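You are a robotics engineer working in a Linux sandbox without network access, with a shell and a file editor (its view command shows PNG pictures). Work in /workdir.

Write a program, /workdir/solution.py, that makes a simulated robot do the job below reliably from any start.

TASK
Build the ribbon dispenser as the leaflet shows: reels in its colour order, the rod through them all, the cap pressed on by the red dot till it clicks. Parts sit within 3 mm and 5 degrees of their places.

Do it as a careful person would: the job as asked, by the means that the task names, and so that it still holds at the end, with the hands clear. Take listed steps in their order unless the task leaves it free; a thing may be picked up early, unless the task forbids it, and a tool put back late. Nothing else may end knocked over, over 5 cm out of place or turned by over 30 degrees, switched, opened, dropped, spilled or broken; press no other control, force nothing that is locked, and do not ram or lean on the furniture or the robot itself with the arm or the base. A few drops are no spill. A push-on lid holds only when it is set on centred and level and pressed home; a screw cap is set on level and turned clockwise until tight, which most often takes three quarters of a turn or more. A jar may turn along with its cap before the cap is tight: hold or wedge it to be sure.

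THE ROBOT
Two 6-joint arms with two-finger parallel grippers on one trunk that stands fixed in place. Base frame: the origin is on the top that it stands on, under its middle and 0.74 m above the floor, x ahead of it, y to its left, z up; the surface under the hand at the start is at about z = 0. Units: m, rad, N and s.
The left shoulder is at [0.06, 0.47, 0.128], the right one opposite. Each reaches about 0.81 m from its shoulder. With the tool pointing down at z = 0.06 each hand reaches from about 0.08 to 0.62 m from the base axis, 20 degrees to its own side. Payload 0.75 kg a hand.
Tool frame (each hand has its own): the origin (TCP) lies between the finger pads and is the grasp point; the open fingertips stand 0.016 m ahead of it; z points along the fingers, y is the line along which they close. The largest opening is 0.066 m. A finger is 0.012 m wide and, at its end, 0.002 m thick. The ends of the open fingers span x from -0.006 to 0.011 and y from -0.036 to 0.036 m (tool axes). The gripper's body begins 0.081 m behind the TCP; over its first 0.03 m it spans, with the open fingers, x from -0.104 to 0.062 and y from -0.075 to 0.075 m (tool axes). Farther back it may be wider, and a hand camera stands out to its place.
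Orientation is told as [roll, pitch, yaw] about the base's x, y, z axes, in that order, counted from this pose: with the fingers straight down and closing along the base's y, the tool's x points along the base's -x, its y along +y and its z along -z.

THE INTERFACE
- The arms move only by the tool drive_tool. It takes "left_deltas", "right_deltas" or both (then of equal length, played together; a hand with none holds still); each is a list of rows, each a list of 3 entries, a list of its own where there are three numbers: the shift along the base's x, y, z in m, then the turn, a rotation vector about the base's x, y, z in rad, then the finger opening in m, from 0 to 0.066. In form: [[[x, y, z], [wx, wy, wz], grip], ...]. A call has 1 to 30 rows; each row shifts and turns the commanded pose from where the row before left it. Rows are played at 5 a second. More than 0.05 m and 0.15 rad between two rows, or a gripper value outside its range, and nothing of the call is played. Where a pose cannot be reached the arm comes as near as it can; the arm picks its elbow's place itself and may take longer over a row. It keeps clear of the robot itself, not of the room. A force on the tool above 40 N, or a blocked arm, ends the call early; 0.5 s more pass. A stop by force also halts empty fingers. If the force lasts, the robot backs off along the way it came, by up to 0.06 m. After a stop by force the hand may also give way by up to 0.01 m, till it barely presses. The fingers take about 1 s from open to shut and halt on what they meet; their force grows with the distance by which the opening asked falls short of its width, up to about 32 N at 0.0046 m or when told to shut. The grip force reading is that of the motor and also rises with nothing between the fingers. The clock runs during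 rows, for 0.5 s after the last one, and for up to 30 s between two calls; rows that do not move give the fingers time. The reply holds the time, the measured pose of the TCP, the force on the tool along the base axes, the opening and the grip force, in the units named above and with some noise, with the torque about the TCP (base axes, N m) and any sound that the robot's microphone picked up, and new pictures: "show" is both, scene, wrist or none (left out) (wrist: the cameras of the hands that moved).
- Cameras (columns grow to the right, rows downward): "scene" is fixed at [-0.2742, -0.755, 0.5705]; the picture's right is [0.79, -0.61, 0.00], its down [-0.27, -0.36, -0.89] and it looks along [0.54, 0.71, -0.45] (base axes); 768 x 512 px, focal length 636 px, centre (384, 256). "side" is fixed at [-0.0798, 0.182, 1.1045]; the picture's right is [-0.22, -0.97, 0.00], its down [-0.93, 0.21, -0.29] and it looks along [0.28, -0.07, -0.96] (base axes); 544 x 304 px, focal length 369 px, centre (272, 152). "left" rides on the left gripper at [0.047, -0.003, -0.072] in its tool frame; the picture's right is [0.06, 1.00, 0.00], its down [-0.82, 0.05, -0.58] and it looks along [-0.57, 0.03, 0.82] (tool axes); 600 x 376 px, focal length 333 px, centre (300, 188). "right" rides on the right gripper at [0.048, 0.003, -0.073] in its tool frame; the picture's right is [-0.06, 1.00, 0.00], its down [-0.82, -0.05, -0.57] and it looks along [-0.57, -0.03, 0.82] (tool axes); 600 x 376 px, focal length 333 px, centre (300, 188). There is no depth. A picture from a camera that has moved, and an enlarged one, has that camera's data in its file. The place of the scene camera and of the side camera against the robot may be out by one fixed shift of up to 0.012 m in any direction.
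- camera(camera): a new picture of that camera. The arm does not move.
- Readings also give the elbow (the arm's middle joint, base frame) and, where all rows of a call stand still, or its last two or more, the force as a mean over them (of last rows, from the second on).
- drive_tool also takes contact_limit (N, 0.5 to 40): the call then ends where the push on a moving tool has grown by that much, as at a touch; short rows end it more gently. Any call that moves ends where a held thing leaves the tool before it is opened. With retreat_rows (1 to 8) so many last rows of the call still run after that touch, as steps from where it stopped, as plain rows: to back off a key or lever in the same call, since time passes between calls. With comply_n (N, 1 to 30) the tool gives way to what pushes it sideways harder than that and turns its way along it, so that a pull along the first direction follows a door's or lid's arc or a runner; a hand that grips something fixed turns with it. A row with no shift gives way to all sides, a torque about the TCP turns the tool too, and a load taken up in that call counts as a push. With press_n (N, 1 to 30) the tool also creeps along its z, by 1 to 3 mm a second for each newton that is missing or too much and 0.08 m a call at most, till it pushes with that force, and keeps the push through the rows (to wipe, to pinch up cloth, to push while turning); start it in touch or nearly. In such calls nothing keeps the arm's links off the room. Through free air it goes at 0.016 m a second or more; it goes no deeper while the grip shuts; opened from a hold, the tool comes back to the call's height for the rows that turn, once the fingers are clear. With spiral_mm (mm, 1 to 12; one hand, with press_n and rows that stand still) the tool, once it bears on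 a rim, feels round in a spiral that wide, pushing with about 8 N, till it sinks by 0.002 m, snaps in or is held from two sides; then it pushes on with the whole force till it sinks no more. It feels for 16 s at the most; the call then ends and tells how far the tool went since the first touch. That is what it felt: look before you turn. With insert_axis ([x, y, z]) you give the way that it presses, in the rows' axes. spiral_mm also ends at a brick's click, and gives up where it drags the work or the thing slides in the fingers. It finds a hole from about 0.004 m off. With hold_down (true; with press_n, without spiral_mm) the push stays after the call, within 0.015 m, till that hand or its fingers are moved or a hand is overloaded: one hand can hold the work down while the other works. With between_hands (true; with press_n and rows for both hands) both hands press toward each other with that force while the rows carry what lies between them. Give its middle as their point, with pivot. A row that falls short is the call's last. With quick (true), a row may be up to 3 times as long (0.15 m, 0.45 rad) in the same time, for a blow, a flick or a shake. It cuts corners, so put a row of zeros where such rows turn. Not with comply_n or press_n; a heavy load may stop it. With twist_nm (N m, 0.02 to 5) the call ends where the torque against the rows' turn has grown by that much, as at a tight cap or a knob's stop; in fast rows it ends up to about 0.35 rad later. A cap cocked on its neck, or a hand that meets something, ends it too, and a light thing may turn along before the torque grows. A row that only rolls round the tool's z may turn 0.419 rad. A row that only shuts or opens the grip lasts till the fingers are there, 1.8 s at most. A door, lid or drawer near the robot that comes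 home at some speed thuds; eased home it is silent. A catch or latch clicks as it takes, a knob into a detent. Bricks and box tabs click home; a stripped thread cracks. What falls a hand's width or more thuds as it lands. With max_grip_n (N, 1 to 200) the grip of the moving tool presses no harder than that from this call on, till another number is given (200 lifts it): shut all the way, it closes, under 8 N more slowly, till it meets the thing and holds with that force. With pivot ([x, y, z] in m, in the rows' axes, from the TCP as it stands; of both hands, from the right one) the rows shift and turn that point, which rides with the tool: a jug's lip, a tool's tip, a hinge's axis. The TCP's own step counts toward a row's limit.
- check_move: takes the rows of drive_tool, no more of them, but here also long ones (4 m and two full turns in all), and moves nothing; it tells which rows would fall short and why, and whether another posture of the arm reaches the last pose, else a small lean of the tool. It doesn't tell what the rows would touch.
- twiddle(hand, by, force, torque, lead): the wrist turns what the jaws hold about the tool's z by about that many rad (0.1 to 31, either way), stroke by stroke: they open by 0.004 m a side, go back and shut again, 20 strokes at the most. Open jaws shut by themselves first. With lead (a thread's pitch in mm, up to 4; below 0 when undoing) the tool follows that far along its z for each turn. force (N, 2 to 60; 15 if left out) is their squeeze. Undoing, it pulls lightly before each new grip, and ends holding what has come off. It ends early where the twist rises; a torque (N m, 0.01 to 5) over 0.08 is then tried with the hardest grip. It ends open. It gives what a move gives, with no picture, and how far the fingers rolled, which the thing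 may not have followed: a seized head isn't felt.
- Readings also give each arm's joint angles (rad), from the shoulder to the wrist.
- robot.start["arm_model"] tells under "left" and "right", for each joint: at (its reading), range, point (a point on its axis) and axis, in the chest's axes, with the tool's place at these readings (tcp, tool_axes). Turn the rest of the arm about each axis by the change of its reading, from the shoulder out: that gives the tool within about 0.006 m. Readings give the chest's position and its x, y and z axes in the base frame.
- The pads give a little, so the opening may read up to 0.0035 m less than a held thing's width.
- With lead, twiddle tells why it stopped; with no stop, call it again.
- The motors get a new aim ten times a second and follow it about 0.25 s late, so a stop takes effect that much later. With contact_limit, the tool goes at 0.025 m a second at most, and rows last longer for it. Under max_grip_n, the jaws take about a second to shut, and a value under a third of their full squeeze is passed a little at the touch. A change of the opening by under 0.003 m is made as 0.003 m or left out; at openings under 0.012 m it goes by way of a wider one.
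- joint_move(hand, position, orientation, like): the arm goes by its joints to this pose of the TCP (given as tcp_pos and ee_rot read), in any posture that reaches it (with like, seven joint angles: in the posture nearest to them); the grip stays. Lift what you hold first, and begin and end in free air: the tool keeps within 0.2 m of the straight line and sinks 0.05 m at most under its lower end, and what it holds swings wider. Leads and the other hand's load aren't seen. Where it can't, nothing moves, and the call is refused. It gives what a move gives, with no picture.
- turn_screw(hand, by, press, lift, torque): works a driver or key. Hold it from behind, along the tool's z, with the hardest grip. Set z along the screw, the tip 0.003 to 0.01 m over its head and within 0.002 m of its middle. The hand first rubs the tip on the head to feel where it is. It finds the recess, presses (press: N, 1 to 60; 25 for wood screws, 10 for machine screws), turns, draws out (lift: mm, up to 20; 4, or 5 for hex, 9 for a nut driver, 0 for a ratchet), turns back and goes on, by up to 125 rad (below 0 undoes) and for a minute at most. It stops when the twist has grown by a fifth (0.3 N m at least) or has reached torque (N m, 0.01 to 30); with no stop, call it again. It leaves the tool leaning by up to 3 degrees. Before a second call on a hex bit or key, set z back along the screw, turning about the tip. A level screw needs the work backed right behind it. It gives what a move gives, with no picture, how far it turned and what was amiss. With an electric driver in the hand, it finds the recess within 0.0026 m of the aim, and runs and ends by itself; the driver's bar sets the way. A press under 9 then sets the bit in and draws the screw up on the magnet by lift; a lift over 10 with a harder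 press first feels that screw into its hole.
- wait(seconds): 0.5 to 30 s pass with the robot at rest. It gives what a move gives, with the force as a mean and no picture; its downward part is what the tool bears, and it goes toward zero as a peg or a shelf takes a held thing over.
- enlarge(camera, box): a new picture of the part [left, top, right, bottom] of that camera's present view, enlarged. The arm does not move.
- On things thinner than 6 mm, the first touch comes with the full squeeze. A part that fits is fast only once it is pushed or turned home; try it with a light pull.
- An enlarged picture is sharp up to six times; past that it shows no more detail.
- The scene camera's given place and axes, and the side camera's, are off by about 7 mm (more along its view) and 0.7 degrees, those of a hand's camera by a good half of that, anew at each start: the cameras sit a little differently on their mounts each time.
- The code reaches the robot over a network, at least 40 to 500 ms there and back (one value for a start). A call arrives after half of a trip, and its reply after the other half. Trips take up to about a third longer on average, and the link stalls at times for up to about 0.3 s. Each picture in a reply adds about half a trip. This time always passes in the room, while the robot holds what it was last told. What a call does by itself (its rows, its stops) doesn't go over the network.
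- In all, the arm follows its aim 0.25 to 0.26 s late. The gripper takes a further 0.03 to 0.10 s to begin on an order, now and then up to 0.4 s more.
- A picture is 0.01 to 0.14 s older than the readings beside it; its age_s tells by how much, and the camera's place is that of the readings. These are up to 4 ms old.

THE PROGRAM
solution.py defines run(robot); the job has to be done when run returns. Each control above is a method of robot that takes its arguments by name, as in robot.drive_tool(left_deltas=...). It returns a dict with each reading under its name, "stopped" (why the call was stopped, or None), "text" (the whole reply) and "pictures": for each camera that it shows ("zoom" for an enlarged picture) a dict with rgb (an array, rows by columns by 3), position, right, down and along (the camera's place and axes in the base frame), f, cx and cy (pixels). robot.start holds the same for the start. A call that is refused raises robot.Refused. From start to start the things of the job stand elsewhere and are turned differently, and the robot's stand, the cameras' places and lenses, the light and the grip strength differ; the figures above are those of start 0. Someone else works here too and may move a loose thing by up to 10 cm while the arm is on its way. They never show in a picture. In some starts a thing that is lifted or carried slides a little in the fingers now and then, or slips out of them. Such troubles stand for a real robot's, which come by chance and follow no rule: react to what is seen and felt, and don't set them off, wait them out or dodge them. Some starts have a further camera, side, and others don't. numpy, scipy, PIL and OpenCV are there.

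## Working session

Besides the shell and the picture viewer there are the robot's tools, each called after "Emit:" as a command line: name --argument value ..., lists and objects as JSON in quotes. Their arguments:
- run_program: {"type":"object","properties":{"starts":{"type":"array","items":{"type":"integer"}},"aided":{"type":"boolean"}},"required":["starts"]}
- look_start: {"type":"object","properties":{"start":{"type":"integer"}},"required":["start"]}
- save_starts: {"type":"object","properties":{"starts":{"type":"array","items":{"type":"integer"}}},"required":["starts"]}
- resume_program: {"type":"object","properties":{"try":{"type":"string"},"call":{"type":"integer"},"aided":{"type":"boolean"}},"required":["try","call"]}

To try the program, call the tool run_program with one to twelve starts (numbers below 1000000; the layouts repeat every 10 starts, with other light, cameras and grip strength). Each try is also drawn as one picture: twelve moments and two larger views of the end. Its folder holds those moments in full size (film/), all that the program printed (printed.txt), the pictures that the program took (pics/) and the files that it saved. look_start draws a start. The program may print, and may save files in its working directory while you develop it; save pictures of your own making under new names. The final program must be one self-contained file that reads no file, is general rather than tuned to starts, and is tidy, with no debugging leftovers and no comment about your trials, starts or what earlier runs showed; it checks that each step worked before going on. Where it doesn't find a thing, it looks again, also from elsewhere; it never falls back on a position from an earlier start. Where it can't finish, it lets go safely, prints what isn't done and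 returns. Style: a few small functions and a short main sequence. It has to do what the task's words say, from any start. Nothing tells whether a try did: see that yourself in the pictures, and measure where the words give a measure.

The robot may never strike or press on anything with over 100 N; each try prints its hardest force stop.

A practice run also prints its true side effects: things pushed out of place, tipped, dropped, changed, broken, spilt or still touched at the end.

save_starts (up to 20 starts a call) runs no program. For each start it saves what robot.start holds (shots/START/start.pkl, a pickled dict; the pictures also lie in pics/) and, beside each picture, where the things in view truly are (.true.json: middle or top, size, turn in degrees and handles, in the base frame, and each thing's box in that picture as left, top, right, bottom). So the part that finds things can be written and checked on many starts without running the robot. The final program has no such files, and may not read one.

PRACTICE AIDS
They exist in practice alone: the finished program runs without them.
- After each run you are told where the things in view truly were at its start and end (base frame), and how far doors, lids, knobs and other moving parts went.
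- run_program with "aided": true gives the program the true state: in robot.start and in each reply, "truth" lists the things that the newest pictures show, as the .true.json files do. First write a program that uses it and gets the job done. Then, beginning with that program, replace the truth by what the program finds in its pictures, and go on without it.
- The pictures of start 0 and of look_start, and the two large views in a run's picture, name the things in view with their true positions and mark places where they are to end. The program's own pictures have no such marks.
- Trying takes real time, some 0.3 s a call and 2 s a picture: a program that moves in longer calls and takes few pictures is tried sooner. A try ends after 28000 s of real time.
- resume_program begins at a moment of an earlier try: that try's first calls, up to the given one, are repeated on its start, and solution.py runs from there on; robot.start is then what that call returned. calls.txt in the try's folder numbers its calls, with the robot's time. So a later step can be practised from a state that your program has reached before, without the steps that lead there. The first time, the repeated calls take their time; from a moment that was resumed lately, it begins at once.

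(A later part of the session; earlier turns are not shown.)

Emit:
run_program --starts '[400,401,402,404,407,409]'

```text
start 400: the program ran to its end; ended at 737 s after 421 calls; force stops 0; side effects: none; picture: runs/041_start400/film.png
truly, at the start (base frame, m): dispenser base middle [0.202, 0.037, 0.018], turned -94.0 degrees; dispenser cheek middle [0.211, -0.124, 0.043], turned -104.0 degrees; dispenser cheek middle [0.196, -0.182, 0.043], turned -104.0 degrees; red satin reel middle [0.249, 0.284, 0.038], turned -61.0 degrees; yellow satin reel middle [0.19, 0.389, 0.038], turned -61.0 degrees; green satin reel middle [0.278, 0.232, 0.038], turned -61.0 degrees; blue satin reel middle [0.219, 0.336, 0.038], turned -61.0 degrees; guide bar middle [0.171, -0.279, 0.024], turned -104.0 degrees; reel rod middle [0.029, 0.167, 0.024], turned 10.0 degrees; red rod cap middle [-0.001, -0.175, 0.02], turned 123.0 degrees; reel cradle middle [0.234, 0.31, 0.008], turned -61.0 degrees; orange overlock cone middle [0.53, 0.505, 0.051], turned -90.0 degrees; parts board middle [0.188, -0.216, 0.009], turned -104.0 degrees; teal overlock cone middle [0.55, 0.58, 0.051], turned -90.0 degrees; rod rest middle [0.03, 0.163, 0.012], turned -80.0 degrees; leaflet middle [0.47, 0.051, 0.133], turned -88.0 degrees
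truly, at the end (base frame, m): dispenser base middle [0.202, 0.035, 0.018], turned -94.0 degrees; dispenser cheek middle [0.207, -0.046, 0.042], turned -94.0 degrees; dispenser cheek middle [0.218, 0.114, 0.042], turned -94.0 degrees; red satin reel middle [0.216, 0.093, 0.048], turned -94.0 degrees; yellow satin reel middle [0.214, 0.053, 0.048], turned -94.0 degrees; green satin reel middle [0.211, 0.013, 0.048], turned -94.0 degrees; blue satin reel middle [0.208, -0.028, 0.048], turned -94.0 degrees; guide bar middle [0.163, 0.038, 0.027], turned -94.0 degrees; reel rod middle [0.213, 0.04, 0.048], turned -4.0 degrees; red rod cap middle [0.206, -0.065, 0.048], turned 176.0 degrees; reel cradle middle [0.232, 0.309, 0.008], turned -61.0 degrees; parts board middle [0.187, -0.216, 0.009], turned -104.0 degrees; orange overlock cone middle [0.53, 0.505, 0.051], turned -90.0 degrees; teal overlock cone middle [0.55, 0.58, 0.051], turned -90.0 degrees
Trouble with the red reel: the base is not where it was
Done.

start 401: the program ran to its end; ended at 357 s after 182 calls; force stops 0; side effects: none; picture: runs/041_start401/film.png
truly, at the start (base frame, m): dispenser base middle [0.183, -0.087, 0.018], turned -89.0 degrees; dispenser cheek middle [0.308, -0.195, 0.043], turned -88.0 degrees; dispenser cheek middle [0.31, -0.255, 0.043], turned -88.0 degrees; red satin reel middle [0.168, 0.205, 0.038], turned -99.0 degrees; yellow satin reel middle [0.186, 0.323, 0.038], turned -99.0 degrees; green satin reel middle [0.159, 0.146, 0.038], turned -99.0 degrees; blue satin reel middle [0.177, 0.264, 0.038], turned -99.0 degrees; guide bar middle [0.313, -0.355, 0.024], turned -88.0 degrees; reel rod middle [0.022, 0.214, 0.024], turned 8.0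 degrees; red rod cap middle [0.024, -0.224, 0.02], turned 115.0 degrees; leaflet middle [0.417, 0.077, 0.133], turned -93.0 degrees; orange overlock cone middle [0.53, 0.405, 0.051], turned -90.0 degrees; teal overlock cone middle [0.55, 0.48, 0.051], turned -90.0 degrees; reel cradle middle [0.173, 0.235, 0.008], turned -99.0 degrees; parts board middle [0.311, -0.29, 0.009], turned -88.0 degrees; rod rest middle [0.024, 0.21, 0.012], turned -82.0 degrees
truly, at the end (base frame, m): dispenser base middle [0.182, -0.088, 0.018], turned -89.0 degrees; dispenser cheek middle [0.19, -0.007, 0.042], turned -89.0 degrees; dispenser cheek middle [0.193, -0.167, 0.042], turned -89.0 degrees; red satin reel middle [0.168, 0.205, 0.038], turned -99.0 degrees; yellow satin reel middle [0.186, 0.323, 0.038], turned -99.0 degrees; green satin reel middle [0.159, 0.146, 0.038], turned -99.0 degrees; blue satin reel middle [0.177, 0.264, 0.038], turned -99.0 degrees; guide bar middle [0.313, -0.355, 0.024], turned -88.0 degrees; reel rod middle [0.022, 0.214, 0.024], turned 8.0 degrees; red rod cap middle [0.024, -0.224, 0.02], turned 115.0 degrees; parts board middle [0.311, -0.29, 0.009], turned -88.0 degrees; reel cradle middle [0.173, 0.235, 0.008], turned -99.0 degrees; orange overlock cone middle [0.53, 0.405, 0.051], turned -90.0 degrees; teal overlock cone middle [0.55, 0.48, 0.051], turned -90.0 degrees; cap rest middle [0.024, -0.224, 0.006], turned -65.0 degrees; rod rest middle [0.024, 0.21, 0.012], turned -82.0 degrees
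Trouble with the blue reel: the base is not found
Trouble with the blue reel: the base is not found
Trouble with the blue reel: the base is not found
Trouble with the blue reel: the base is not found
Trouble with the blue reel: the base is not found
Not done: blue reel, green reel, yellow reel, red reel, rod, cap, guide bar

start 402: the program ran to its end; ended at 1183 s after 495 calls; force stops 0; side effects: none; picture: runs/041_start402/film.png
truly, at the start (base frame, m): dispenser base middle [0.149, -0.046, 0.018], turned -107.0 degrees; dispenser cheek middle [0.223, -0.265, 0.043], turned -88.0 degrees; dispenser cheek middle [0.225, -0.325, 0.043], turned -88.0 degrees; red satin reel middle [0.32, 0.104, 0.038], turned -77.0 degrees; yellow satin reel middle [0.292, 0.221, 0.038], turned -77.0 degrees; green satin reel middle [0.333, 0.046, 0.038], turned -77.0 degrees; blue satin reel middle [0.306, 0.163, 0.038], turned -77.0 degrees; guide bar middle [0.228, -0.425, 0.024], turned -88.0 degrees; reel rod middle [0.11, 0.257, 0.024], turned -25.0 degrees; red rod cap middle [-0.008, -0.265, 0.02], turned 120.0 degrees; leaflet middle [0.491, -0.124, 0.133], turned -92.0 degrees; orange overlock cone middle [0.53, 0.405, 0.051], turned -90.0 degrees; teal overlock cone middle [0.55, 0.48, 0.051], turned -90.0 degrees; reel cradle middle [0.313, 0.133, 0.008], turned -77.0 degrees; parts board middle [0.226, -0.36, 0.009], turned -88.0 degrees; rod rest middle [0.109, 0.253, 0.012], turned -115.0 degrees
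truly, at the end (base frame, m): dispenser base middle [0.156, -0.019, 0.018], turned -107.0 degrees; dispenser cheek middle [0.177, 0.018, 0.049], turned -100.0 degrees; dispenser cheek middle [0.139, -0.112, 0.045], turned -107.0 degrees; red satin reel middle [0.167, -0.023, 0.06], turned -107.0 degrees; yellow satin reel middle [0.161, -0.045, 0.053], turned -107.0 degrees; green satin reel middle [0.153, -0.074, 0.058], turned -107.0 degrees; blue satin reel middle [0.143, -0.094, 0.05], turned -107.0 degrees; guide bar middle [0.228, -0.424, 0.024], turned -88.0 degrees; reel rod middle [0.261, 0.383, 0.008], turned 98.0 degrees; red rod cap middle [-0.01, -0.265, 0.02], turned -162.0 degrees; parts board middle [0.226, -0.359, 0.009], turned -88.0 degrees; orange overlock cone middle [0.53, 0.405, 0.051], turned -90.0 degrees; rod rest middle [0.108, 0.253, 0.012], turned -115.0 degrees; teal overlock cone middle [0.55, 0.48, 0.051], turned -90.0 degrees; reel cradle middle [0.311, 0.133, 0.008], turned -77.0 degrees; cap rest middle [-0.009, -0.265, 0.006], turned -60.0 degrees
Trouble with the cheek: the base is not where it was
Trouble with the cap: the base is not where it was
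Trouble with the cap: the base is not found
Trouble with the cap: the base is not found
Trouble with the cap: the base is not found
Trouble with the cap: the base is not found
Not done: cap, guide bar

start 404: the program ran to its end; ended at 1229 s after 438 calls; force stops 0; side effects: none; picture: runs/041_start404/film.png
truly, at the start (base frame, m): dispenser base middle [0.173, -0.049, 0.018], turned -73.0 degrees; dispenser cheek middle [0.267, -0.218, 0.043], turned -98.0 degrees; dispenser cheek middle [0.258, -0.277, 0.043], turned -98.0 degrees; red satin reel middle [0.178, 0.183, 0.038], turned -75.0 degrees; yellow satin reel middle [0.147, 0.299, 0.038], turned -75.0 degrees; green satin reel middle [0.193, 0.125, 0.038], turned -75.0 degrees; blue satin reel middle [0.162, 0.241, 0.038], turned -75.0 degrees; guide bar middle [0.244, -0.376, 0.024], turned -98.0 degrees; reel rod middle [0.028, 0.206, 0.024], turned 24.0 degrees; red rod cap middle [0.075, -0.286, 0.02], turned 73.0 degrees; leaflet middle [0.467, -0.025, 0.133], turned -81.0 degrees; reel cradle middle [0.17, 0.212, 0.008], turned -75.0 degrees; orange overlock cone middle [0.53, 0.455, 0.051], turned -90.0 degrees; parts board middle [0.253, -0.312, 0.009], turned -98.0 degrees; rod rest middle [0.031, 0.202, 0.012], turned -66.0 degrees; cap rest middle [0.075, -0.286, 0.006], turned -107.0 degrees
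truly, at the end (base frame, m): dispenser base middle [0.172, -0.05, 0.018], turned -74.0 degrees; dispenser cheek middle [0.159, 0.033, 0.042], turned -74.0 degrees; dispenser cheek middle [0.204, -0.125, 0.042], turned -74.0 degrees; red satin reel middle [0.165, 0.016, 0.052], turned -75.0 degrees; yellow satin reel middle [0.173, -0.012, 0.06], turned -74.0 degrees; green satin reel middle [0.187, -0.066, 0.048], turned -74.0 degrees; blue satin reel middle [0.199, -0.105, 0.048], turned -74.0 degrees; guide bar middle [0.244, -0.376, 0.024], turned -98.0 degrees; reel rod middle [0.149, 0.062, 0.04], turned -33.0 degrees; red rod cap middle [0.075, -0.286, 0.02], turned 73.0 degrees; parts board middle [0.253, -0.312, 0.009], turned -98.0 degrees; cap rest middle [0.075, -0.286, 0.006], turned -107.0 degrees; orange overlock cone middle [0.53, 0.455, 0.051], turned -90.0 degrees; reel cradle middle [0.168, 0.212, 0.008], turned -75.0 degrees; rod rest middle [0.03, 0.202, 0.012], turned -66.0 degrees
Trouble with the rod: the base is not where it was
Trouble with the rod: the base is not found
Trouble with the rod: the base is not found
Trouble with the rod: the base is not found
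Trouble with the rod: the base is not found
Not done: rod, cap, guide bar

start 407: the program ran to its end; ended at 319 s after 158 calls; force stops 0; side effects: none; picture: runs/041_start407/film.png
truly, at the start (base frame, m): dispenser base middle [0.204, -0.039, 0.018], turned -83.0 degrees; dispenser cheek middle [0.232, -0.254, 0.043], turned -81.0 degrees; dispenser cheek middle [0.242, -0.313, 0.043], turned -81.0 degrees; red satin reel middle [0.233, 0.2, 0.038], turned -88.0 degrees; yellow satin reel middle [0.228, 0.32, 0.038], turned -88.0 degrees; green satin reel middle [0.235, 0.14, 0.038], turned -88.0 degrees; blue satin reel middle [0.23, 0.26, 0.038], turned -88.0 degrees; guide bar middle [0.258, -0.412, 0.024], turned -81.0 degrees; reel rod middle [0.085, 0.223, 0.024], turned -1.0 degrees; red rod cap middle [0.144, -0.329, 0.02], turned 101.0 degrees; leaflet middle [0.447, 0.036, 0.133], turned -97.0 degrees; reel cradle middle [0.231, 0.23, 0.008], turned -88.0 degrees; rod rest middle [0.086, 0.218, 0.012], turned -91.0 degrees; orange overlock cone middle [0.53, 0.405, 0.051], turned -90.0 degrees; parts board middle [0.247, -0.347, 0.009], turned -81.0 degrees; cap rest middle [0.144, -0.329, 0.006], turned -79.0 degrees
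truly, at the end (base frame, m): dispenser base middle [0.204, -0.039, 0.018], turned -83.0 degrees; dispenser cheek middle [0.232, -0.263, 0.03], turned -81.0 degrees; dispenser cheek middle [0.24, -0.306, 0.043], turned -81.0 degrees; red satin reel middle [0.233, 0.2, 0.038], turned -88.0 degrees; yellow satin reel middle [0.228, 0.32, 0.038], turned -88.0 degrees; green satin reel middle [0.235, 0.14, 0.038], turned -88.0 degrees; blue satin reel middle [0.23, 0.26, 0.038], turned -88.0 degrees; guide bar middle [0.255, -0.396, 0.024], turned -81.0 degrees; reel rod middle [0.085, 0.223, 0.024], turned -1.0 degrees; red rod cap middle [0.144, -0.329, 0.02], turned 101.0 degrees; parts board middle [0.244, -0.332, 0.009], turned -81.0 degrees; cap rest middle [0.144, -0.329, 0.006], turned -79.0 degrees; reel cradle middle [0.231, 0.23, 0.008], turned -88.0 degrees; orange overlock cone middle [0.53, 0.405, 0.051], turned -90.0 degrees; teal overlock cone middle [0.55, 0.48, 0.051], turned -90.0 degrees; rod rest middle [0.086, 0.218, 0.012], turned -91.0 degrees
Trouble with the cheek: the base is not where it was
Trouble with the cheek: the base is not where it was
Trouble with the cheek: the base is not where it was
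Trouble with the cheek: the base is not where it was
Trouble with the cheek: the base is not where it was
Not done: cheek, blue reel, green reel, yellow reel, red reel, rod, cap, guide bar

start 409: the program ran to its end; ended at 365 s after 159 calls; force stops 0; side effects: none; picture: runs/041_start409/film.png
truly, at the start (base frame, m): dispenser base middle [0.206, 0.063, 0.018], turned -101.0 degrees; dispenser cheek middle [0.268, -0.128, 0.043], turned -123.0 degrees; dispenser cheek middle [0.236, -0.178, 0.043], turned -123.0 degrees; red satin reel middle [0.236, 0.311, 0.038], turned -104.0 degrees; yellow satin reel middle [0.265, 0.427, 0.038], turned -104.0 degrees; green satin reel middle [0.222, 0.252, 0.038], turned -104.0 degrees; blue satin reel middle [0.251, 0.369, 0.038], turned -104.0 degrees; guide bar middle [0.182, -0.262, 0.024], turned -123.0 degrees; reel rod middle [0.058, 0.201, 0.024], turned 23.0 degrees; red rod cap middle [0.062, -0.232, 0.02], turned 58.0 degrees; leaflet middle [0.452, 0.094, 0.133], turned -88.0 degrees; parts board middle [0.217, -0.208, 0.009], turned -123.0 degrees; reel cradle middle [0.243, 0.34, 0.008], turned -104.0 degrees; rod rest middle [0.061, 0.197, 0.012], turned -67.0 degrees; orange overlock cone middle [0.53, 0.505, 0.051], turned -90.0 degrees; cap rest middle [0.062, -0.232, 0.006], turned -122.0 degrees
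truly, at the end (base frame, m): dispenser base middle [0.206, 0.063, 0.018], turned -101.0 degrees; dispenser cheek middle [0.27, -0.125, 0.043], turned -123.0 degrees; dispenser cheek middle [0.225, -0.193, 0.037], turned -123.0 degrees; red satin reel middle [0.236, 0.311, 0.038], turned -104.0 degrees; yellow satin reel middle [0.265, 0.427, 0.038], turned -104.0 degrees; green satin reel middle [0.222, 0.252, 0.038], turned -104.0 degrees; blue satin reel middle [0.251, 0.369, 0.038], turned -104.0 degrees; guide bar middle [0.184, -0.259, 0.024], turned -123.0 degrees; reel rod middle [0.058, 0.201, 0.024], turned 23.0 degrees; red rod cap middle [0.062, -0.232, 0.02], turned 58.0 degrees; reel cradle middle [0.243, 0.34, 0.008], turned -104.0 degrees; orange overlock cone middle [0.53, 0.505, 0.051], turned -90.0 degrees; parts board middle [0.219, -0.204, 0.009], turned -123.0 degrees; cap rest middle [0.062, -0.232, 0.006], turned -122.0 degrees; teal overlock cone middle [0.55, 0.58, 0.051], turned -90.0 degrees; rod rest middle [0.061, 0.197, 0.012], turned -67.0 degrees
Trouble with the cheek: the base is not where it was
Trouble with the cheek: the base is not where it was
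Trouble with the cheek: the base is not where it was
Trouble with the cheek: the base is not where it was
Trouble with the cheek: the base is not where it was
Not done: cheek, blue reel, green reel, yellow reel, red reel, rod, cap, guide bar
```

```bash
cd /workdir; for s in 401 407 409; do echo == $s; grep -E "TEST|TROUBLE|STEP|base|sight|pick " runs/041_start$s/log.txt | grep -v "   learn" | cut -c1-170 | head -42; done
```

```text
== 401
[c0 t0 p0] STEP 0 call 0
[c7 t16 p3] #2 base ['None 0.98/368 [ 3.  -6.   2.6  0.   5.2  0. ]']
[c11 t24 p3] #3 sight [-0.1  6.6  0.7  0.9 -0.2 -0.1] ['BASE 0.97/458 [ 0.  0.  0.  0. -0. -0.]']
[c14 t28 p3] #4 sight [-0.2  1.  -0.2  0.4 -0.   0.1] ['BASE 0.97/471 [ 0.  0.  0.  0. -0. -0.]']
[c23 t44 p6] #7 pick cheek [-2.1  1.5  0.1  0.3 -0.2  0.1] z 49.2 ['CHEEK 0.81/180 [-2.1  1.5  0.1  0.3 -0.2  0.1]']
[c33 t63 p6] #8 sight [ 0.7  1.6  1.5 -0.2 -0.3 -0.2] ['BASE 0.96/192 [ 0.   0.   0.1 -0.  -0.1  0. ]']
[c37 t69 p7] #10 sight [ 0.4 -0.1  0.5  0.  -0.2 -0. ] ['BASE 0.95/191 [ 0.  0.  0. -0. -0.  0.]']
[c41 t75 p8] #12 sight [-0.1  0.3 -0.2 -0.   0.   0.1] ['BASE 0.97/219 [ 0. -0. -0.  0.  0. -0.]']
[c43 t78 p9] #14 sight [ 0.7 -0.1  0.6  0.  -0.4  0.2] ['BASE 0.86/240 [ 0.  -0.   0.1 -0.  -0.1 -0. ]']
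[c49 t88 p10] #16 sight [ 0.3 -0.5 -0.9  0.1  0.6 -0.3] ['BASE 0.97/165 [ 0.2  0.1  0.7  0.  -0.3  0. ]', 'CHEEK 0.90/135']
[c49 t88 p10] STEP 1 call 49
[c54 t96 p11] #18 pick cheek [-5.5  2.2 -1.   1.3 -1.   1.5] z 48.4 ['CHEEK 0.85/175 [-5.5  2.2 -1.   1.3 -1.   1.5]']
[c63 t113 p11] #19 sight [-0.3  0.3  0.2 -0.2  0.1  0. ] ['BASE 0.98/193 [-0.   0.1  0.   0.   0.  -0. ]', 'CHEEK 0.94/41']
[c65 t116 p12] #21 sight [ 0.2 -0.1  0.4 -0.1  0.1  0. ] ['BASE 0.96/221 [-0.   0.1  0.2  0.1  0.1 -0.1]', 'CHEEK 0.99/54']
[c71 t125 p12] #23 sight [ 0.1  0.1 -0.  -0.   0.   0.1] ['BASE 0.91/242 [-0.   0.2  0.2  0.1  0.1 -0.1]', 'CHEEK 1.00/65']
[c73 t127 p13] #25 sight [-0.9 -0.1 -0.3  0.  -0.  -0. ] ['BASE 0.87/241 [-0.   0.1  0.2  0.1  0.1 -0.1]', 'CHEEK 0.98/80']
[c79 t137 p13] #27 sight [ 0.2 -0.1  0.2  0.2  0.1 -0.1] ['BASE 0.97/424 [ 0.1  0.1  0.3  0.1  0.  -0. ]', 'CHEEK 0.98/78', 'CHEEK 0.90/134']
[c79 t137 p13] STEP 2 call 79
[c85 t149 p16] #30 base ['None 0.89/220 [-0.4  0.   0.4  0.  -0.   0. ]']
[c88 t156 p17] #32 base []
[c91 t161 p18] #34 base ['None 0.19/366 [-3.6  0.4 -0.2  1.2  4.3  2.5]']
[c94 t167 p19] #36 base []
[c97 t172 p22] #38 base ['None 0.94/325 [-13.4   3.8   9.9   2.3  -3.2   1. ]']
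[c100 t180 p26] #40 base ['None 0.94/324 [ -5.6 -13.4   8.6   0.4  -3.5  -0.9]']
[c100 t180 p26] TROUBLE blue reel the base is not found
[c105 t190 p29] #42 base ['None 0.89/215 [-0.4  0.   0.4  0.  -0.  -0. ]']
[c108 t197 p30] #44 base []
[c111 t202 p32] #46 base ['None 0.20/367 [-4.1 -3.   2.  -1.7  1.   3.5]']
[c114 t210 p32] #48 base []
[c117 t215 p36] #50 base ['None 0.94/323 [-0.2  0.1  0.2  0.1 -0.   0. ]']
[c120 t223 p39] #52 base ['None 0.95/329 [-5.4  4.8  8.   0.2 -3.3 -0.7]']
[c120 t223 p39] TROUBLE blue reel the base is not found
[c125 t232 p42] #54 base ['None 0.91/218 [ 6.4 -5.9  0.1  0.1  0.1  0. ]']
[c128 t239 p42] #56 base []
[c131 t244 p45] #58 base ['None 0.17/380 [-2.2 -2.   0.1 -1.5 -1.5  3.1]']
[c134 t252 p46] #60 base []
[c137 t257 p49] #62 base ['None 0.94/321 [-7.9  4.1 10.6  2.5 -3.2  0.9]']
[c140 t265 p53] #64 base ['None 0.94/328 [-5.8 -1.3  8.7  0.3 -3.4 -0.7]']
[c140 t265 p53] TROUBLE blue reel the base is not found
[c145 t275 p56] #66 base ['None 0.91/216 [ 0.8 -0.  -0.  -0.1 -0.1  0.1]']
[c148 t282 p56] #68 base []
[c151 t287 p58] #70 base ['None 0.18/286 [ -2.4  12.1   1.7   0.1   4.8 -10.6]']
== 407
[c0 t0 p0] STEP 0 call 0
[c7 t16 p4] #2 base ['None 0.94/345 [ 0. -0.  0. -0. -0. -0.]']
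[c11 t25 p5] #3 sight [-3.2  4.5  3.4 -0.1  0.2 -0.8] ['BASE 0.94/469 [ 0.  0.  0.  0. -0. -0.]']
[c14 t30 p5] #4 sight [-0.2 -2.4  0.8 -0.1 -0.   0.4] ['BASE 0.92/489 [-0. -0. -0. -0.  0.  0.]']
[c19 t39 p7] TEST MOVE cheek [-36.91  31.55   0.     0.     0.    -0.1 ]
[c24 t48 p11] #7 pick cheek [-8.2 10.5 -1.4  0.  -0.6  4.8] z 47.9 ['CHEEK 0.30/176 [-3.2  0.5 -1.   0.  -0.6  4.8]']
[c32 t64 p13] #9 pick cheek [-3.5  0.  -0.5  0.6  0.8  0.5] z 49.4 ['CHEEK 0.85/176 [-3.5  0.  -0.5  0.6  0.8  0.5]']
[c40 t79 p13] TEST MOVE base cheek [-53.32 -35.56   0.     0.     0.    -0.09]
[c44 t87 p14] #10 sight [ 5.7 10.3 -3.1 -0.5 -0.4 -0.8] ['BASE 0.32/124 [-0.3 -0.3 -0.4 -0.1 -0.1 -0.2]']
[c44 t87 p14] TROUBLE cheek the base is not where it was
[c53 t105 p16] #12 base ['None 0.98/302 [ 0.1 -0.  -0.1 -0.  -0.  -0. ]']
[c56 t112 p18] #13 sight [-3.7  9.2 -3.3 -0.3  0.4  1. ] ['BASE 0.96/449 [ 0.  0. -0.  0. -0. -0.]']
[c59 t117 p18] #14 sight [ 0.   2.2  1.4  0.5  0.  -0. ] ['BASE 0.96/476 [ 0.  0. -0.  0. -0.  0.]']
[c67 t136 p18] #15 sight [  5.3 -13.2   2.7  -0.    0.1   2. ] ['BASE 0.32/110 [ 1.1  0.6  1.5 -0.2  0.1  0.7]']
[c67 t136 p18] TROUBLE cheek the base is not where it was
[c77 t156 p19] #16 base ['None 0.96/300 [-0.1  0.   0.1  0.1  0.  -0. ]']
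[c80 t162 p19] #17 sight [ 0.1  1.4 -2.7 -0.2  0.1  0.2] ['BASE 0.96/451 [ 0. -0. -0. -0. -0. -0.]']
[c83 t166 p20] #18 sight [ 0.3 -0.3  0.7 -0.  -0.  -0.2] ['BASE 0.97/480 [-0. -0.  0.  0. -0. -0.]']
[c90 t183 p20] #19 sight [ 12.9 -13.3  -1.   -0.4  -0.2  -0.2] ['BASE 0.25/118 [-0.1 -0.2  0.  -0.1 -0.  -0.1]']
[c90 t183 p20] TROUBLE cheek the base is not where it was
[c100 t203 p21] #20 base ['None 0.96/302 [ 0. -0. -0.  0. -0.  0.]']
[c103 t209 p21] #21 sight [-0.4 -0.  -2.  -0.4  0.2 -0. ] ['BASE 0.97/454 [-0. -0.  0. -0.  0. -0.]']
[c106 t213 p22] #22 sight [ 0.4  0.5  0.5  0.1  0.  -0. ] ['BASE 0.96/486 [-0.  0.  0.  0. -0.  0.]']
[c114 t232 p22] #23 sight [ 10.2 -14.3   0.5  -0.    0.1   0. ] ['BASE 0.25/120 [-0.1 -0.4 -0.1 -0.   0.  -0.2]']
[c114 t232 p22] TROUBLE cheek the base is not where it was
[c124 t252 p23] #24 base ['None 0.96/300 [-0.1  0.   0.1  0.   0.   0. ]']
[c127 t258 p23] #25 sight [-1.   0.4 -2.2 -0.3  0.2  0.1] ['BASE 0.96/455 [ 0. -0. -0. -0. -0.  0.]']
[c130 t262 p24] #26 sight [ 0.7 -0.2  1.   0.2 -0.  -0.1] ['BASE 0.96/487 [ 0.  0. -0.  0. -0. -0.]']
[c137 t279 p24] #27 sight [  8.5 -15.4  -0.3  -0.5  -0.3  -0.5] ['BASE 0.30/124 [-0.8 -0.3 -0.7 -0.2 -0.2 -0.4]']
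[c137 t279 p24] TROUBLE cheek the base is not where it was
== 409
[c0 t0 p0] STEP 0 call 0
[c8 t19 p3] #2 base ['None 0.97/304 [-0.4 -6.2 -0.7 -0.4  0.7 -0.1]']
[c14 t33 p3] #3 sight [ 0.2  2.7  0.4 -0.2 -0.2 -0.2] ['BASE 0.97/474 [ 0. -0.  0. -0.  0.  0.]']
[c17 t38 p3] #4 sight [-0.6  0.3  0.2  0.2 -0.  -0.1] ['BASE 0.97/456 [ 0.  0.  0.  0. -0.  0.]']
[c21 t47 p5] TEST MOVE cheek [-11.78  21.18   0.     0.     0.    -0.13]
[c26 t57 p8] #7 pick cheek [ 8.6 24.2  0.4  0.1 -0.5  7.7] z 48.3 ['CHEEK 0.88/190 [-1.6 -0.5  2.2  0.1  0.1 -0.5]']
[c31 t68 p9] #8 pick cheek [ 0.2 -0.6  0.4 -0.1  0.4  0.2] z 48.7 ['CHEEK 0.85/192 [ 0.2 -0.6  0.4 -0.1  0.4  0.2]']
[c38 t84 p9] TEST MOVE base cheek [-28.78 -94.88   0.     0.     0.    -0.23]
[c43 t94 p10] #9 sight [12.2 -9.5  1.5  0.1  0.3 -0.2] ['BASE 0.41/116 [ 0.3  0.1  0.4 -0.1  0.   0. ]']
[c43 t94 p10] TROUBLE cheek the base is not where it was
[c54 t119 p11] #11 base ['None 0.97/353 [-0.1 -0.   0.2 -0.   0.   0. ]']
[c57 t126 p11] #12 sight [-5.1  1.1 -2.9  1.   0.1 -0.4] ['BASE 0.96/473 [ 0.  0. -0.  0. -0. -0.]']
[c60 t131 p11] #13 sight [0.3 1.4 0.  0.4 0.1 0. ] ['BASE 0.96/475 [ 0.  0. -0.  0.  0. -0.]']
[c69 t154 p12] #14 sight [17.5  5.6  0.1  0.1 -0.   0.7] ['BASE 0.50/79 [0.  0.1 0.  0.  0.  0. ]']
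[c69 t154 p12] TROUBLE cheek the base is not where it was
[c80 t178 p14] #15 base ['None 0.97/350 [ 1.6  5.7  1.6 -0.1 -3.3 -0.6]']
[c83 t186 p14] #16 sight [ 0.1  0.1 -0.5  0.2 -0.2  0. ] ['BASE 0.96/469 [ 0. -0. -0. -0. -0. -0.]']
[c86 t191 p14] #17 sight [ 0.1  0.1  0.2  0.2  0.1 -0. ] ['BASE 0.96/477 [-0.  0.  0.  0.  0.  0.]']
[c93 t211 p15] #18 sight [-4.8 15.3  5.6 -1.8 -0.6  1. ] ['BASE 0.59/160 [ 0.3 -0.2  0.8 -0.3 -0.3  0. ]']
[c93 t211 p15] TROUBLE cheek the base is not where it was
[c104 t235 p16] #19 base ['None 0.97/349 [ 0.  0. -0.  0. -0. -0.]']
[c107 t242 p16] #20 sight [ 0.3  0.2 -0.7  0.2 -0.2 -0.1] ['BASE 0.96/469 [ 0.  0. -0.  0. -0. -0.]']
[c110 t247 p16] #21 sight [-0.2 -0.3  0.2  0.2  0.  -0. ] ['BASE 0.97/488 [-0.  0. -0.  0. -0.  0.]']
[c118 t268 p17] #22 sight [18.7  6.  -0.4  0.1 -0.1  0.8] ['BASE 0.49/77 [ 0.   0.1  0.   0.  -0.   0.1]']
[c118 t268 p17] TROUBLE cheek the base is not where it was
[c130 t294 p19] #23 base ['None 0.97/349 [-0.  -0.   0.1 -0.   0.  -0. ]']
[c133 t302 p19] #24 sight [ 0.1 -0.2 -0.4  0.2 -0.1  0. ] ['BASE 0.96/468 [ 0.  0. -0.  0. -0.  0.]']
[c136 t307 p19] #25 sight [ 0.1 -0.1  0.2  0.1  0.  -0.1] ['BASE 0.97/483 [-0.  0.  0. -0.  0.  0.]']
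[c143 t327 p20] #26 sight [18.6 -0.9 -0.7  0.1 -0.1  0.8] ['BASE 0.50/79 [ 0.  0. -0.  0.  0.  0.]']
[c143 t327 p20] TROUBLE cheek the base is not where it was
```

```bash
cd /workdir; for s in 402 404; do echo == $s; awk '/STEP 6/,0' runs/041_start$s/log.txt | grep -E "TEST|TROUBLE|STEP|base|sight|pick |helper|<<|line up|enter|slid" | grep -v "   learn" | cut -c1-200 | head -46; done; grep "mount" runs/041_start401/log.txt | head -7; grep -h "mount" runs/03[789]_*/log.txt | sed 's/.*None //' | cut -c1-4 | sort | uniq -c
```

```text
== 402
[c287 t527 p55] STEP 6 call 287
[c296 t543 p56] #93 pick rest ['ROD_REST 0.96/163 [-1.8 -1.3 -0.3 -0.6 -0.3 -0.1]']
[c296 t543 p56] #94 pick rod [-3.6 -1.5 -0.8 -0.6 -0.3 -0.1] z 23.1 ['ROD 0.95/122 [-1.7 -0.6 -0.   0.   0.  -0.1]']
[c305 t561 p56] helper right 210 [ 231.53 -149.18  204.75]
[c308 t565 p56] #95 sight [ 1.4 -1.1  0.3  0.1 -0.1 -0.1] ['BASE 0.91/222 [-0.   0.6  0.8  0.6 -1.   0.5]', 'CHEEK 0.99/44', 'CHEEK 0.87/73', 'REEL 0.96/123', 'REEL 0.97/135', 'REEL 0.97/125', 'REEL 0
[c309 t565 p57] #96 sight [ 1.6 -0.8  0.1 -0.2 -0.4  0. ] ['BASE 0.71/18 [ 1.6 -0.8  0.1 -0.2 -0.4  0. ]', 'CHEEK 1.00/35', 'CHEEK 1.00/33', 'REEL 0.99/81', 'REEL 0.98/95', 'REEL 0.94/94', 'REEL 0.99/
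[c311 t568 p57] #99 sight [-0.8 -0.  -0.3  0.2  0.2 -0.1] ['BASE 0.92/221 [ 0.1  0.8  0.9  0.7 -0.9  0.4]', 'CHEEK 0.98/45', 'CHEEK 0.89/73', 'REEL 0.97/122', 'REEL 0.96/135', 'REEL 0.98/124', 'REEL 0
[c312 t568 p57] #100 sight [ 0.1 -0.1 -0.3 -0.1  0.2  0.1] ['BASE 1.00/19 [ 0.1 -0.1 -0.3 -0.1  0.2  0.1]', 'CHEEK 1.00/32', 'CHEEK 0.00/0', 'REEL 1.00/9', 'REEL 0.00/0', 'REEL 0.00/0', 'REEL 0.00/0']
[c312 t568 p57] line up rod [-222.    0.    0.] [ 1.53  0.85 -1.96  0.18 -1.26 -0.22] in hand [  48.55    0.15   -6.08    0.03 -165.83   -0.  ]
[c314 t571 p58] #103 sight [ 0.2 -0.1 -0.   0.1 -0.3 -0. ] ['BASE 0.92/221 [ 0.   0.7  0.9  0.6 -1.   0.5]', 'CHEEK 1.00/44', 'CHEEK 0.88/73', 'REEL 0.96/122', 'REEL 0.96/135', 'REEL 0.97/123', 'REEL 
[c315 t571 p58] #104 sight [ 0.7  0.2  0.2 -0.3  0.2  0.1] ['BASE 0.91/20 [ 0.7  0.2  0.2 -0.3  0.2  0.1]', 'CHEEK 1.00/29', 'CHEEK 0.00/0', 'REEL 1.00/5', 'REEL 0.00/0', 'REEL 0.00/0', 'REEL 0.00/0']
[c315 t571 p58] line up rod [-222.    0.    0.] [-0.46  0.37  1.09  0.15  0.15 -0.15] in hand [  49.1     0.12   -6.6     0.01 -165.44   -0.  ]
[c318 t576 p58] #107 sight [-0.3 -0.5 -0.4  0.3 -0.3 -0.1] ['BASE 0.91/222 [ 0.   0.7  1.   0.7 -1.   0.5]', 'CHEEK 1.00/45', 'CHEEK 0.87/73', 'REEL 0.97/123', 'REEL 0.97/135', 'REEL 0.98/123', 'REEL 
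[c319 t576 p58] #108 sight [-1.3  0.3  0.7 -0.3  0.   0.1] ['BASE 1.00/18 [-1.3  0.3  0.7 -0.3  0.   0.1]', 'CHEEK 0.96/34', 'CHEEK 0.00/0', 'REEL 1.00/19', 'REEL 1.00/1', 'REEL 0.00/0', 'REEL 0.00/0'
[c319 t576 p59] line up rod [-190.    0.    0.] [-0.08 -0.17  0.7  -0.04  0.42  0.05] in hand [  50.99   -0.     -7.88   -0.08 -165.32    0.01]
[c320 t579 p59] enter rod [-176.23   -0.94   -1.91   -0.19   -0.15    0.01] [ 0.1 -1.9 -2.4]
[c321 t579 p59] #111 sight [ 0.2 -0.2 -0.3 -0.  -0.1  0. ] ['BASE 0.91/221 [ 0.   0.8  1.1  0.7 -0.9  0.4]', 'CHEEK 1.00/44', 'CHEEK 0.89/73', 'REEL 0.96/123', 'REEL 0.96/135', 'REEL 0.98/134', 'REEL 
[c321 t579 p59] entered rod [-176.43   -0.64   -1.91   -0.19   -0.15   -0.01] in hand [  50.99   -0.     -7.88   -0.08 -165.32    0.01]
[c322 t581 p59] slide -176.43 [-174.93   -0.89   -0.73    0.17    0.36    0.21] [-1.5  3.6 -3.5]
[c323 t581 p59] #112 sight [ 0.1 -0.1 -0.4 -0.1 -0.1  0. ] ['BASE 0.91/221 [ 0.1  0.8  1.1  0.7 -0.9  0.4]', 'CHEEK 1.00/44', 'CHEEK 0.89/73', 'REEL 0.96/123', 'REEL 0.96/135', 'REEL 0.98/133', 'REEL 
[c323 t581 p59] slid -176.43 [-175.01   -0.75   -0.73    0.17    0.36    0.2 ]
[c324 t584 p59] slide -162.54 [-161.65   -0.67   -0.32   -0.24    0.19    0.09] [ 0.  -1.8 -3.3]
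[c325 t584 p60] #113 sight [ 0.  -0.2 -0.6 -0.1 -0.2  0.1] ['BASE 0.91/221 [-0.   0.8  1.1  0.6 -0.9  0.4]', 'CHEEK 1.00/45', 'CHEEK 0.88/73', 'REEL 0.96/123', 'REEL 0.97/135', 'REEL 0.98/132', 'REEL 
[c325 t584 p60] slid -162.54 [-161.68   -0.25   -0.32   -0.24    0.19    0.02]
[c326 t586 p60] slide -148.65 [-149.67   -0.74    0.34   -0.08    0.4     0.12] [ 1.3 -1.9 -0.5]
[c327 t586 p60] #114 sight [ 0.1 -0.  -0.5 -0.1 -0.1 -0. ] ['BASE 0.90/221 [-0.1  0.9  1.3  0.7 -0.8  0.4]', 'CHEEK 1.00/45', 'CHEEK 0.87/73', 'REEL 0.95/123', 'REEL 0.97/135', 'REEL 0.98/132', 'REEL 
[c327 t586 p60] slid -148.65 [-149.72   -0.78    0.34   -0.08    0.4     0.14]
[c328 t589 p60] slide -134.76 [-134.86    0.03    0.29   -0.05    0.35   -0.26] [-1.9  3.9 -3. ]
[c329 t589 p61] #115 sight [-0.   0.2 -0.4 -0.1 -0.1 -0. ] ['BASE 0.90/221 [-0.1  0.8  1.1  0.7 -0.9  0.4]', 'CHEEK 0.99/46', 'CHEEK 0.87/73', 'REEL 0.96/122', 'REEL 0.97/135', 'REEL 0.97/133', 'REEL 
[c329 t589 p61] slid -134.76 [-134.85   -0.2     0.29   -0.05    0.35   -0.24]
[c330 t592 p61] slide -120.88 [-120.42    0.33    0.92    0.28    0.44   -0.03] [-1.4  2.9 -2.9]
[c331 t592 p61] #116 sight [-0.  -0.1 -0.7 -0.1 -0.2 -0. ] ['BASE 0.91/221 [ 0.2  1.2  2.   0.6 -0.5  0.3]', 'CHEEK 0.98/42', 'CHEEK 0.87/73', 'REEL 0.95/121', 'REEL 0.96/135', 'REEL 0.98/133', 'REEL 
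[c331 t592 p61] slid -120.88 [-120.42    0.26    0.92    0.28    0.44   -0.  ]
[c332 t594 p61] slide -106.99 [-107.6    -0.27   -0.24    0.04    0.32    0.04] [-1.8  4.6 -2.7]
[c333 t594 p61] #117 sight [-0.   0.2 -0.6 -0.1 -0.2 -0. ] ['BASE 0.90/221 [-0.   0.8  1.   0.7 -1.   0.4]', 'CHEEK 1.00/45', 'CHEEK 0.88/73', 'REEL 0.95/122', 'REEL 0.96/135', 'REEL 0.98/133', 'REEL 
[c333 t594 p61] slid -106.99 [-107.59   -0.43   -0.24    0.04    0.32    0.04]
[c334 t597 p61] slide -93.1 [-92.8   -0.64  -0.11   0.03   0.16   0.15] [-0.9  3.1 -2.7]
[c335 t597 p62] #118 sight [-0.   0.1 -0.5 -0.1 -0.1 -0. ] ['BASE 0.88/222 [-0.   0.8  1.   0.7 -0.9  0.4]', 'CHEEK 1.00/45', 'CHEEK 0.87/73', 'REEL 0.93/123', 'REEL 0.96/135', 'REEL 0.98/133', 'REEL 
[c335 t597 p62] slid -93.1 [-92.8   -0.78  -0.11   0.03   0.16   0.17]
[c336 t600 p62] slide -79.21 [-78.36   0.08  -0.3    0.01   0.44  -0.18] [ 0.   2.  -2.9]
[c337 t600 p72] #119 sight [-0.   0.1 -0.4 -0.1 -0.  -0. ] ['BASE 0.89/221 [ 0.1  0.9  1.2  0.7 -0.9  0.4]', 'CHEEK 0.93/44', 'CHEEK 0.87/73', 'REEL 0.86/123', 'REEL 0.96/135', 'REEL 0.98/134', 'REEL 
[c337 t600 p72] slid -79.21 [-78.35  -0.11  -0.3    0.01   0.44  -0.14]
[c338 t612 p72] slide -65.32 [-65.52  -0.21   0.21   0.16   0.26  -0.04] [-0.6  2.4 -2.7]
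[c339 t612 p72] #120 sight [ 0.1  0.2 -0.4 -0.1  0.  -0.1] ['BASE 0.89/222 [ 0.   0.8  1.1  0.7 -0.8  0.4]', 'CHEEK 0.97/45', 'CHEEK 0.88/73', 'REEL 0.91/122', 'REEL 0.94/135', 'REEL 0.97/134', 'REEL 
[c339 t612 p72] slid -65.32 [-65.62  -0.53   0.21   0.16   0.26   0.02]
[c341 t616 p72] STEP 7 call 341
== 404
[c274 t509 p59] STEP 6 call 274
[c283 t527 p62] #99 pick rest ['ROD_REST 0.97/191 [ 0.4  2.1 -2.4  0.8 -0.6 -0.2]']
[c283 t527 p62] #100 pick rod [-1.7  1.5 -3.2  0.7 -0.6 -0.3] z 23.1 ['ROD 1.00/125 [-1.8 -0.6  0.1 -0.1  0.  -0.1]']
[c288 t537 p62] TEST MOVE base rod [-9.   45.26  0.    0.    0.    0.12]
[c294 t549 p62] helper right 210 [296.6  -26.34 204.6 ]
[c297 t553 p71] #101 sight [ 6.3 -4.2 -0.7  0.3 -0.  -6.9] ['BASE 0.73/214 [-0.9  1.5  2.   0.4  0.9 -0.9]', 'CHEEK 0.09/45', 'CHEEK 0.81/55', 'REEL 0.41/119', 'REEL 0.93/147', 'REEL 0.94/111', 'REEL 
[c298 t553 p71] #102 sight [ 0.6  0.8  0.3 -0.1  0.1 -1.5] ['BASE 0.53/9 [ 0.6  0.8  0.3 -0.1  0.1 -1.5]', 'CHEEK 0.14/28', 'CHEEK 0.95/9', 'REEL 0.53/53', 'REEL 1.00/46', 'REEL 0.98/39', 'REEL 0.94/3
[c300 t568 p83] #105 sight [-1.2  0.8  1.   0.4  1.   0.8] ['BASE 0.72/218 [-0.1  0.9  1.4  0.5  0.1  0. ]', 'CHEEK 0.16/46', 'CHEEK 0.81/55', 'REEL 0.38/120', 'REEL 0.93/146', 'REEL 0.96/110', 'REEL 
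[c301 t568 p83] #106 sight [-1.7  0.3 -1.9 -0.  -0.4  1.4] ['BASE 0.90/23 [-1.7  0.3 -1.9 -0.  -0.4  1.4]', 'CHEEK 0.29/33', 'CHEEK 0.00/0', 'REEL 0.95/4', 'REEL 0.00/0', 'REEL 0.00/0', 'REEL 0.00/0']
[c301 t568 p86] line up rod [-222.    0.    0.] [ 3.52 11.83 -3.49 -0.64 -0.08 -2.24] in hand [  50.45    0.32   -7.13    0.27 -165.21   -0.04]
[c303 t582 p95] #109 sight [ 1.6 -0.1  1.3  0.1  0.3 -1.2] ['BASE 0.73/210 [ 0.   0.6  1.   0.4 -0.   0. ]', 'CHEEK 0.12/46', 'CHEEK 0.81/55', 'REEL 0.38/120', 'REEL 0.94/146', 'REEL 0.96/111', 'REEL 
[c304 t582 p96] #110 sight [-0.9  0.7 -1.6 -0.1 -0.3  0.8] ['BASE 0.96/20 [-0.9  0.7 -1.6 -0.1 -0.3  0.8]', 'CHEEK 0.19/32', 'CHEEK 0.00/0', 'REEL 0.57/1', 'REEL 0.00/0', 'REEL 0.00/0', 'REEL 0.00/0']
[c304 t582 p96] line up rod [-222.    0.    0.] [ 0.96 -2.6  -0.83 -0.09  0.15  0.61] in hand [  49.18    0.23   -6.16    0.03 -165.18   -0.  ]
[c306 t594 p105] #113 sight [ 0.7 -0.2  2.1  0.3  0.4 -0.9] ['BASE 0.73/223 [0.  1.2 2.  0.6 0.1 0. ]', 'CHEEK 0.16/46', 'CHEEK 0.79/55', 'REEL 0.38/120', 'REEL 0.95/145', 'REEL 0.96/110', 'REEL 0.89/
[c307 t594 p105] #114 sight [-1.5 -0.7 -1.3 -0.4 -0.2  1.1] ['BASE 0.93/20 [-1.5 -0.7 -1.3 -0.4 -0.2  1.1]', 'CHEEK 0.24/33', 'CHEEK 0.00/0', 'REEL 1.00/1', 'REEL 0.00/0', 'REEL 0.00/0', 'REEL 0.00/0'
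[c307 t594 p108] line up rod [-222.    0.    0.] [-0.43  0.99 -1.24  0.16 -0.6  -0.06] in hand [  49.63    0.15   -6.59    0.03 -165.54   -0.  ]
[c314 t618 p117] #117 sight [ 1.   0.8  1.4  0.4  0.5 -1.3] ['BASE 0.73/223 [ 0.1  1.   1.7  0.6  0.2 -0. ]', 'CHEEK 0.32/46', 'CHEEK 0.79/55', 'REEL 0.44/120', 'REEL 0.95/145', 'REEL 0.96/112', 'REEL
[c315 t618 p117] #118 sight [-0.3 -1.5  0.3 -0.   0.2  0.5] ['BASE 0.73/15 [-0.3 -1.5  0.3 -0.   0.2  0.5]', 'CHEEK 0.26/35', 'CHEEK 0.00/0', 'REEL 1.00/1', 'REEL 0.00/0', 'REEL 0.00/0', 'REEL 0.00/0'
[c315 t618 p120] line up rod [-190.    0.    0.] [-1.78 -2.89 -3.99 -0.35 -1.    1.03] in hand [  49.54   -0.03   -7.31   -0.03 -165.97    0.  ]
[c320 t637 p130] #121 sight [ 0.3  1.5 -0.   0.1 -0.2 -0.5] ['BASE 0.73/225 [0.2 1.  1.6 0.6 0.1 0. ]', 'CHEEK 0.30/46', 'CHEEK 0.76/55', 'REEL 0.46/120', 'REEL 0.94/145', 'REEL 0.95/111', 'REEL 0.88/
[c321 t637 p130] #122 sight [-0.3 -1.7  0.2 -0.1 -0.1  1.2] ['BASE 0.70/15 [-0.3 -1.7  0.2 -0.1 -0.1  1.2]', 'CHEEK 0.33/38', 'CHEEK 0.00/0', 'REEL 0.85/10', 'REEL 0.00/0', 'REEL 0.00/0', 'REEL 0.00/0
[c321 t637 p132] line up rod [-190.    0.    0.] [ 2.31  3.06  0.93  0.04 -0.26 -0.69] in hand [  47.72   -0.04   -6.55    0.03 -166.69   -0.  ]
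[c325 t655 p142] #125 sight [ 0.3  1.2 -0.6  0.   0.  -1.1] ['BASE 0.73/221 [ 0.   0.8  1.4  0.4  0.1 -0. ]', 'CHEEK 0.26/46', 'CHEEK 0.82/55', 'REEL 0.43/120', 'REEL 0.93/146', 'REEL 0.96/111', 'REEL
[c326 t655 p142] #126 sight [-0.2 -0.6  0.7  0.2 -0.1  1.3] ['BASE 0.72/16 [-0.2 -0.6  0.7  0.2 -0.1  1.3]', 'CHEEK 0.28/35', 'CHEEK 0.00/0', 'REEL 0.84/3', 'REEL 0.00/0', 'REEL 0.00/0', 'REEL 0.00/0'
[c326 t655 p144] line up rod [-190.    0.    0.] [ 1.01  0.99 -0.09 -0.23 -0.25 -0.15] in hand [  47.18    0.02   -5.74    0.07 -167.07   -0.01]
[c327 t670 p144] enter rod [-178.77   -0.94   -0.24   -0.11   -0.07   -0.13] [ 0.7  4.2 -1.5]
[c328 t670 p153] #129 sight [-0.1 -0.3 -0.3 -0.1  0.1 -0.1] ['BASE 0.73/217 [ 0.   0.8  1.4  0.4  0.2 -0. ]', 'CHEEK 0.24/46', 'CHEEK 0.80/55', 'REEL 0.48/119', 'REEL 0.93/145', 'REEL 0.94/119', 'REEL
[c328 t670 p153] entered rod [-178.68   -0.95   -0.24   -0.11   -0.07   -0.07] in hand [  47.18    0.02   -5.74    0.07 -167.07   -0.01]
[c329 t680 p153] slide -178.68 [-178.77   -0.37    1.65   -0.06    0.27   -0.09] [-0.2  2.4 -1.7]
[c330 t680 p162] #130 sight [ 0.   0.1 -0.2 -0.1  0.1 -0. ] ['BASE 0.72/217 [ 0.1  0.9  1.5  0.5  0.2 -0. ]', 'CHEEK 0.29/46', 'CHEEK 0.80/55', 'REEL 0.48/120', 'REEL 0.94/145', 'REEL 0.94/119', 'REEL
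[c330 t680 p162] slid -178.68 [-178.79   -0.48    1.65   -0.06    0.27   -0.09]
[c331 t692 p162] slide -164.0 [-164.09   -0.22    0.71   -0.06    0.25   -0.03] [ 1.3 -0.8  0.1]
[c332 t692 p171] #131 sight [-0.   0.  -0.1 -0.1 -0.   0.1] ['BASE 0.72/217 [ 0.1  0.5  0.9  0.4 -0.   0.2]', 'CHEEK 0.25/46', 'CHEEK 0.79/55', 'REEL 0.48/119', 'REEL 0.94/146', 'REEL 0.93/119', 'REEL
[c332 t692 p171] slid -164.0 [-164.06   -0.03    0.71   -0.06    0.25   -0.08]
[c333 t703 p171] slide -149.32 [-149.97   -0.3    -0.28   -0.12    0.18   -0.2 ] [ 0.1  6.4 -3.2]
[c334 t703 p181] #132 sight [-0.  -0.3 -0.6 -0.2 -0.   0. ] ['BASE 0.73/216 [-0.   0.7  1.3  0.4  0.1  0. ]', 'CHEEK 0.18/46', 'CHEEK 0.83/55', 'REEL 0.50/120', 'REEL 0.94/145', 'REEL 0.93/119', 'REEL
[c334 t703 p181] slid -149.32 [-149.94   -0.01   -0.28   -0.12    0.18   -0.2 ]
[c335 t715 p181] slide -134.65 [-134.5    -1.84    0.92    0.03    0.43    0.32] [-1.   2.3 -0.4]
[c336 t715 p190] #133 sight [ 0.   0.4 -0.1 -0.   0.2 -0.2] ['BASE 0.73/207 [-0.   0.9  1.5  0.5  0.3 -0.1]', 'CHEEK 0.16/46', 'CHEEK 0.81/55', 'REEL 0.43/119', 'REEL 0.94/145', 'REEL 0.94/119', 'REEL
[c336 t715 p190] slid -134.65 [-134.53   -2.78    0.92    0.03    0.43    0.47]
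[c337 t726 p190] slide -119.97 [-120.44    0.46    0.34   -0.03    0.49   -0.13] [-0.7  3.7 -3.7]
[c338 t726 p199] #134 sight [ 0.1 -0.6 -1.1 -0.2 -0.1  0.2] ['BASE 0.74/218 [ 0.1  0.3  0.6  0.3 -0.1  0.1]', 'CHEEK 0.20/45', 'CHEEK 0.82/55', 'REEL 0.40/119', 'REEL 0.96/145', 'REEL 0.93/120', 'REEL
[c338 t726 p199] slid -119.97 [-120.49    1.76    0.34   -0.03    0.49   -0.31]
[c339 t738 p199] slide -105.3 [-106.54    0.71   -1.46    0.13    0.33    0.13] [ 0.8  1.5 -1.8]
[c340 t738 p208] #135 sight [-0.   1.   0.5  0.   0.3 -0.2] ['BASE 0.73/215 [ 0.2  1.1  1.8  0.6  0.2 -0. ]', 'CHEEK 0.35/46', 'CHEEK 0.78/55', 'REEL 0.36/119', 'REEL 0.92/144', 'REEL 0.93/120', 'REEL
[c340 t738 p208] slid -105.3 [-106.53   -0.97   -1.46    0.13    0.33    0.34]
[c7 t16 p1] #1 mount ['None 0.99/130 [ 1.  -0.4 -6.7  0.2  0.2  0.1]']
[c85 t149 p14] #29 mount ['None 0.81/130 [-0.5  0.4 -3.   0.1 -0.4  1. ]']
[c88 t156 p16] #31 mount ['None 0.77/128 [ 0.7  0.9 -5.8  0.2 -0.1 -0.4]']
[c91 t161 p17] #33 mount ['None 0.70/130 [-0.3 -0.2 -2.9 -0.  -0.2 -0.8]']
[c94 t167 p18] #35 mount ['None 0.71/129 [ 0.5  0.6 -5.2  0.  -0.1 -0.5]']
[c97 t172 p19] #37 mount ['None 0.71/129 [ 0.1  0.2 -4.2 -0.1 -0.2 -0.7]']
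[c100 t180 p23] #39 mount ['None 0.69/129 [ 0.2 -0.3 -5.1  0.2 -0.3  0.7]']
      4 0.95
      4 0.96
     10 0.97
     11 0.98
     19 0.99
      4 1.00
```

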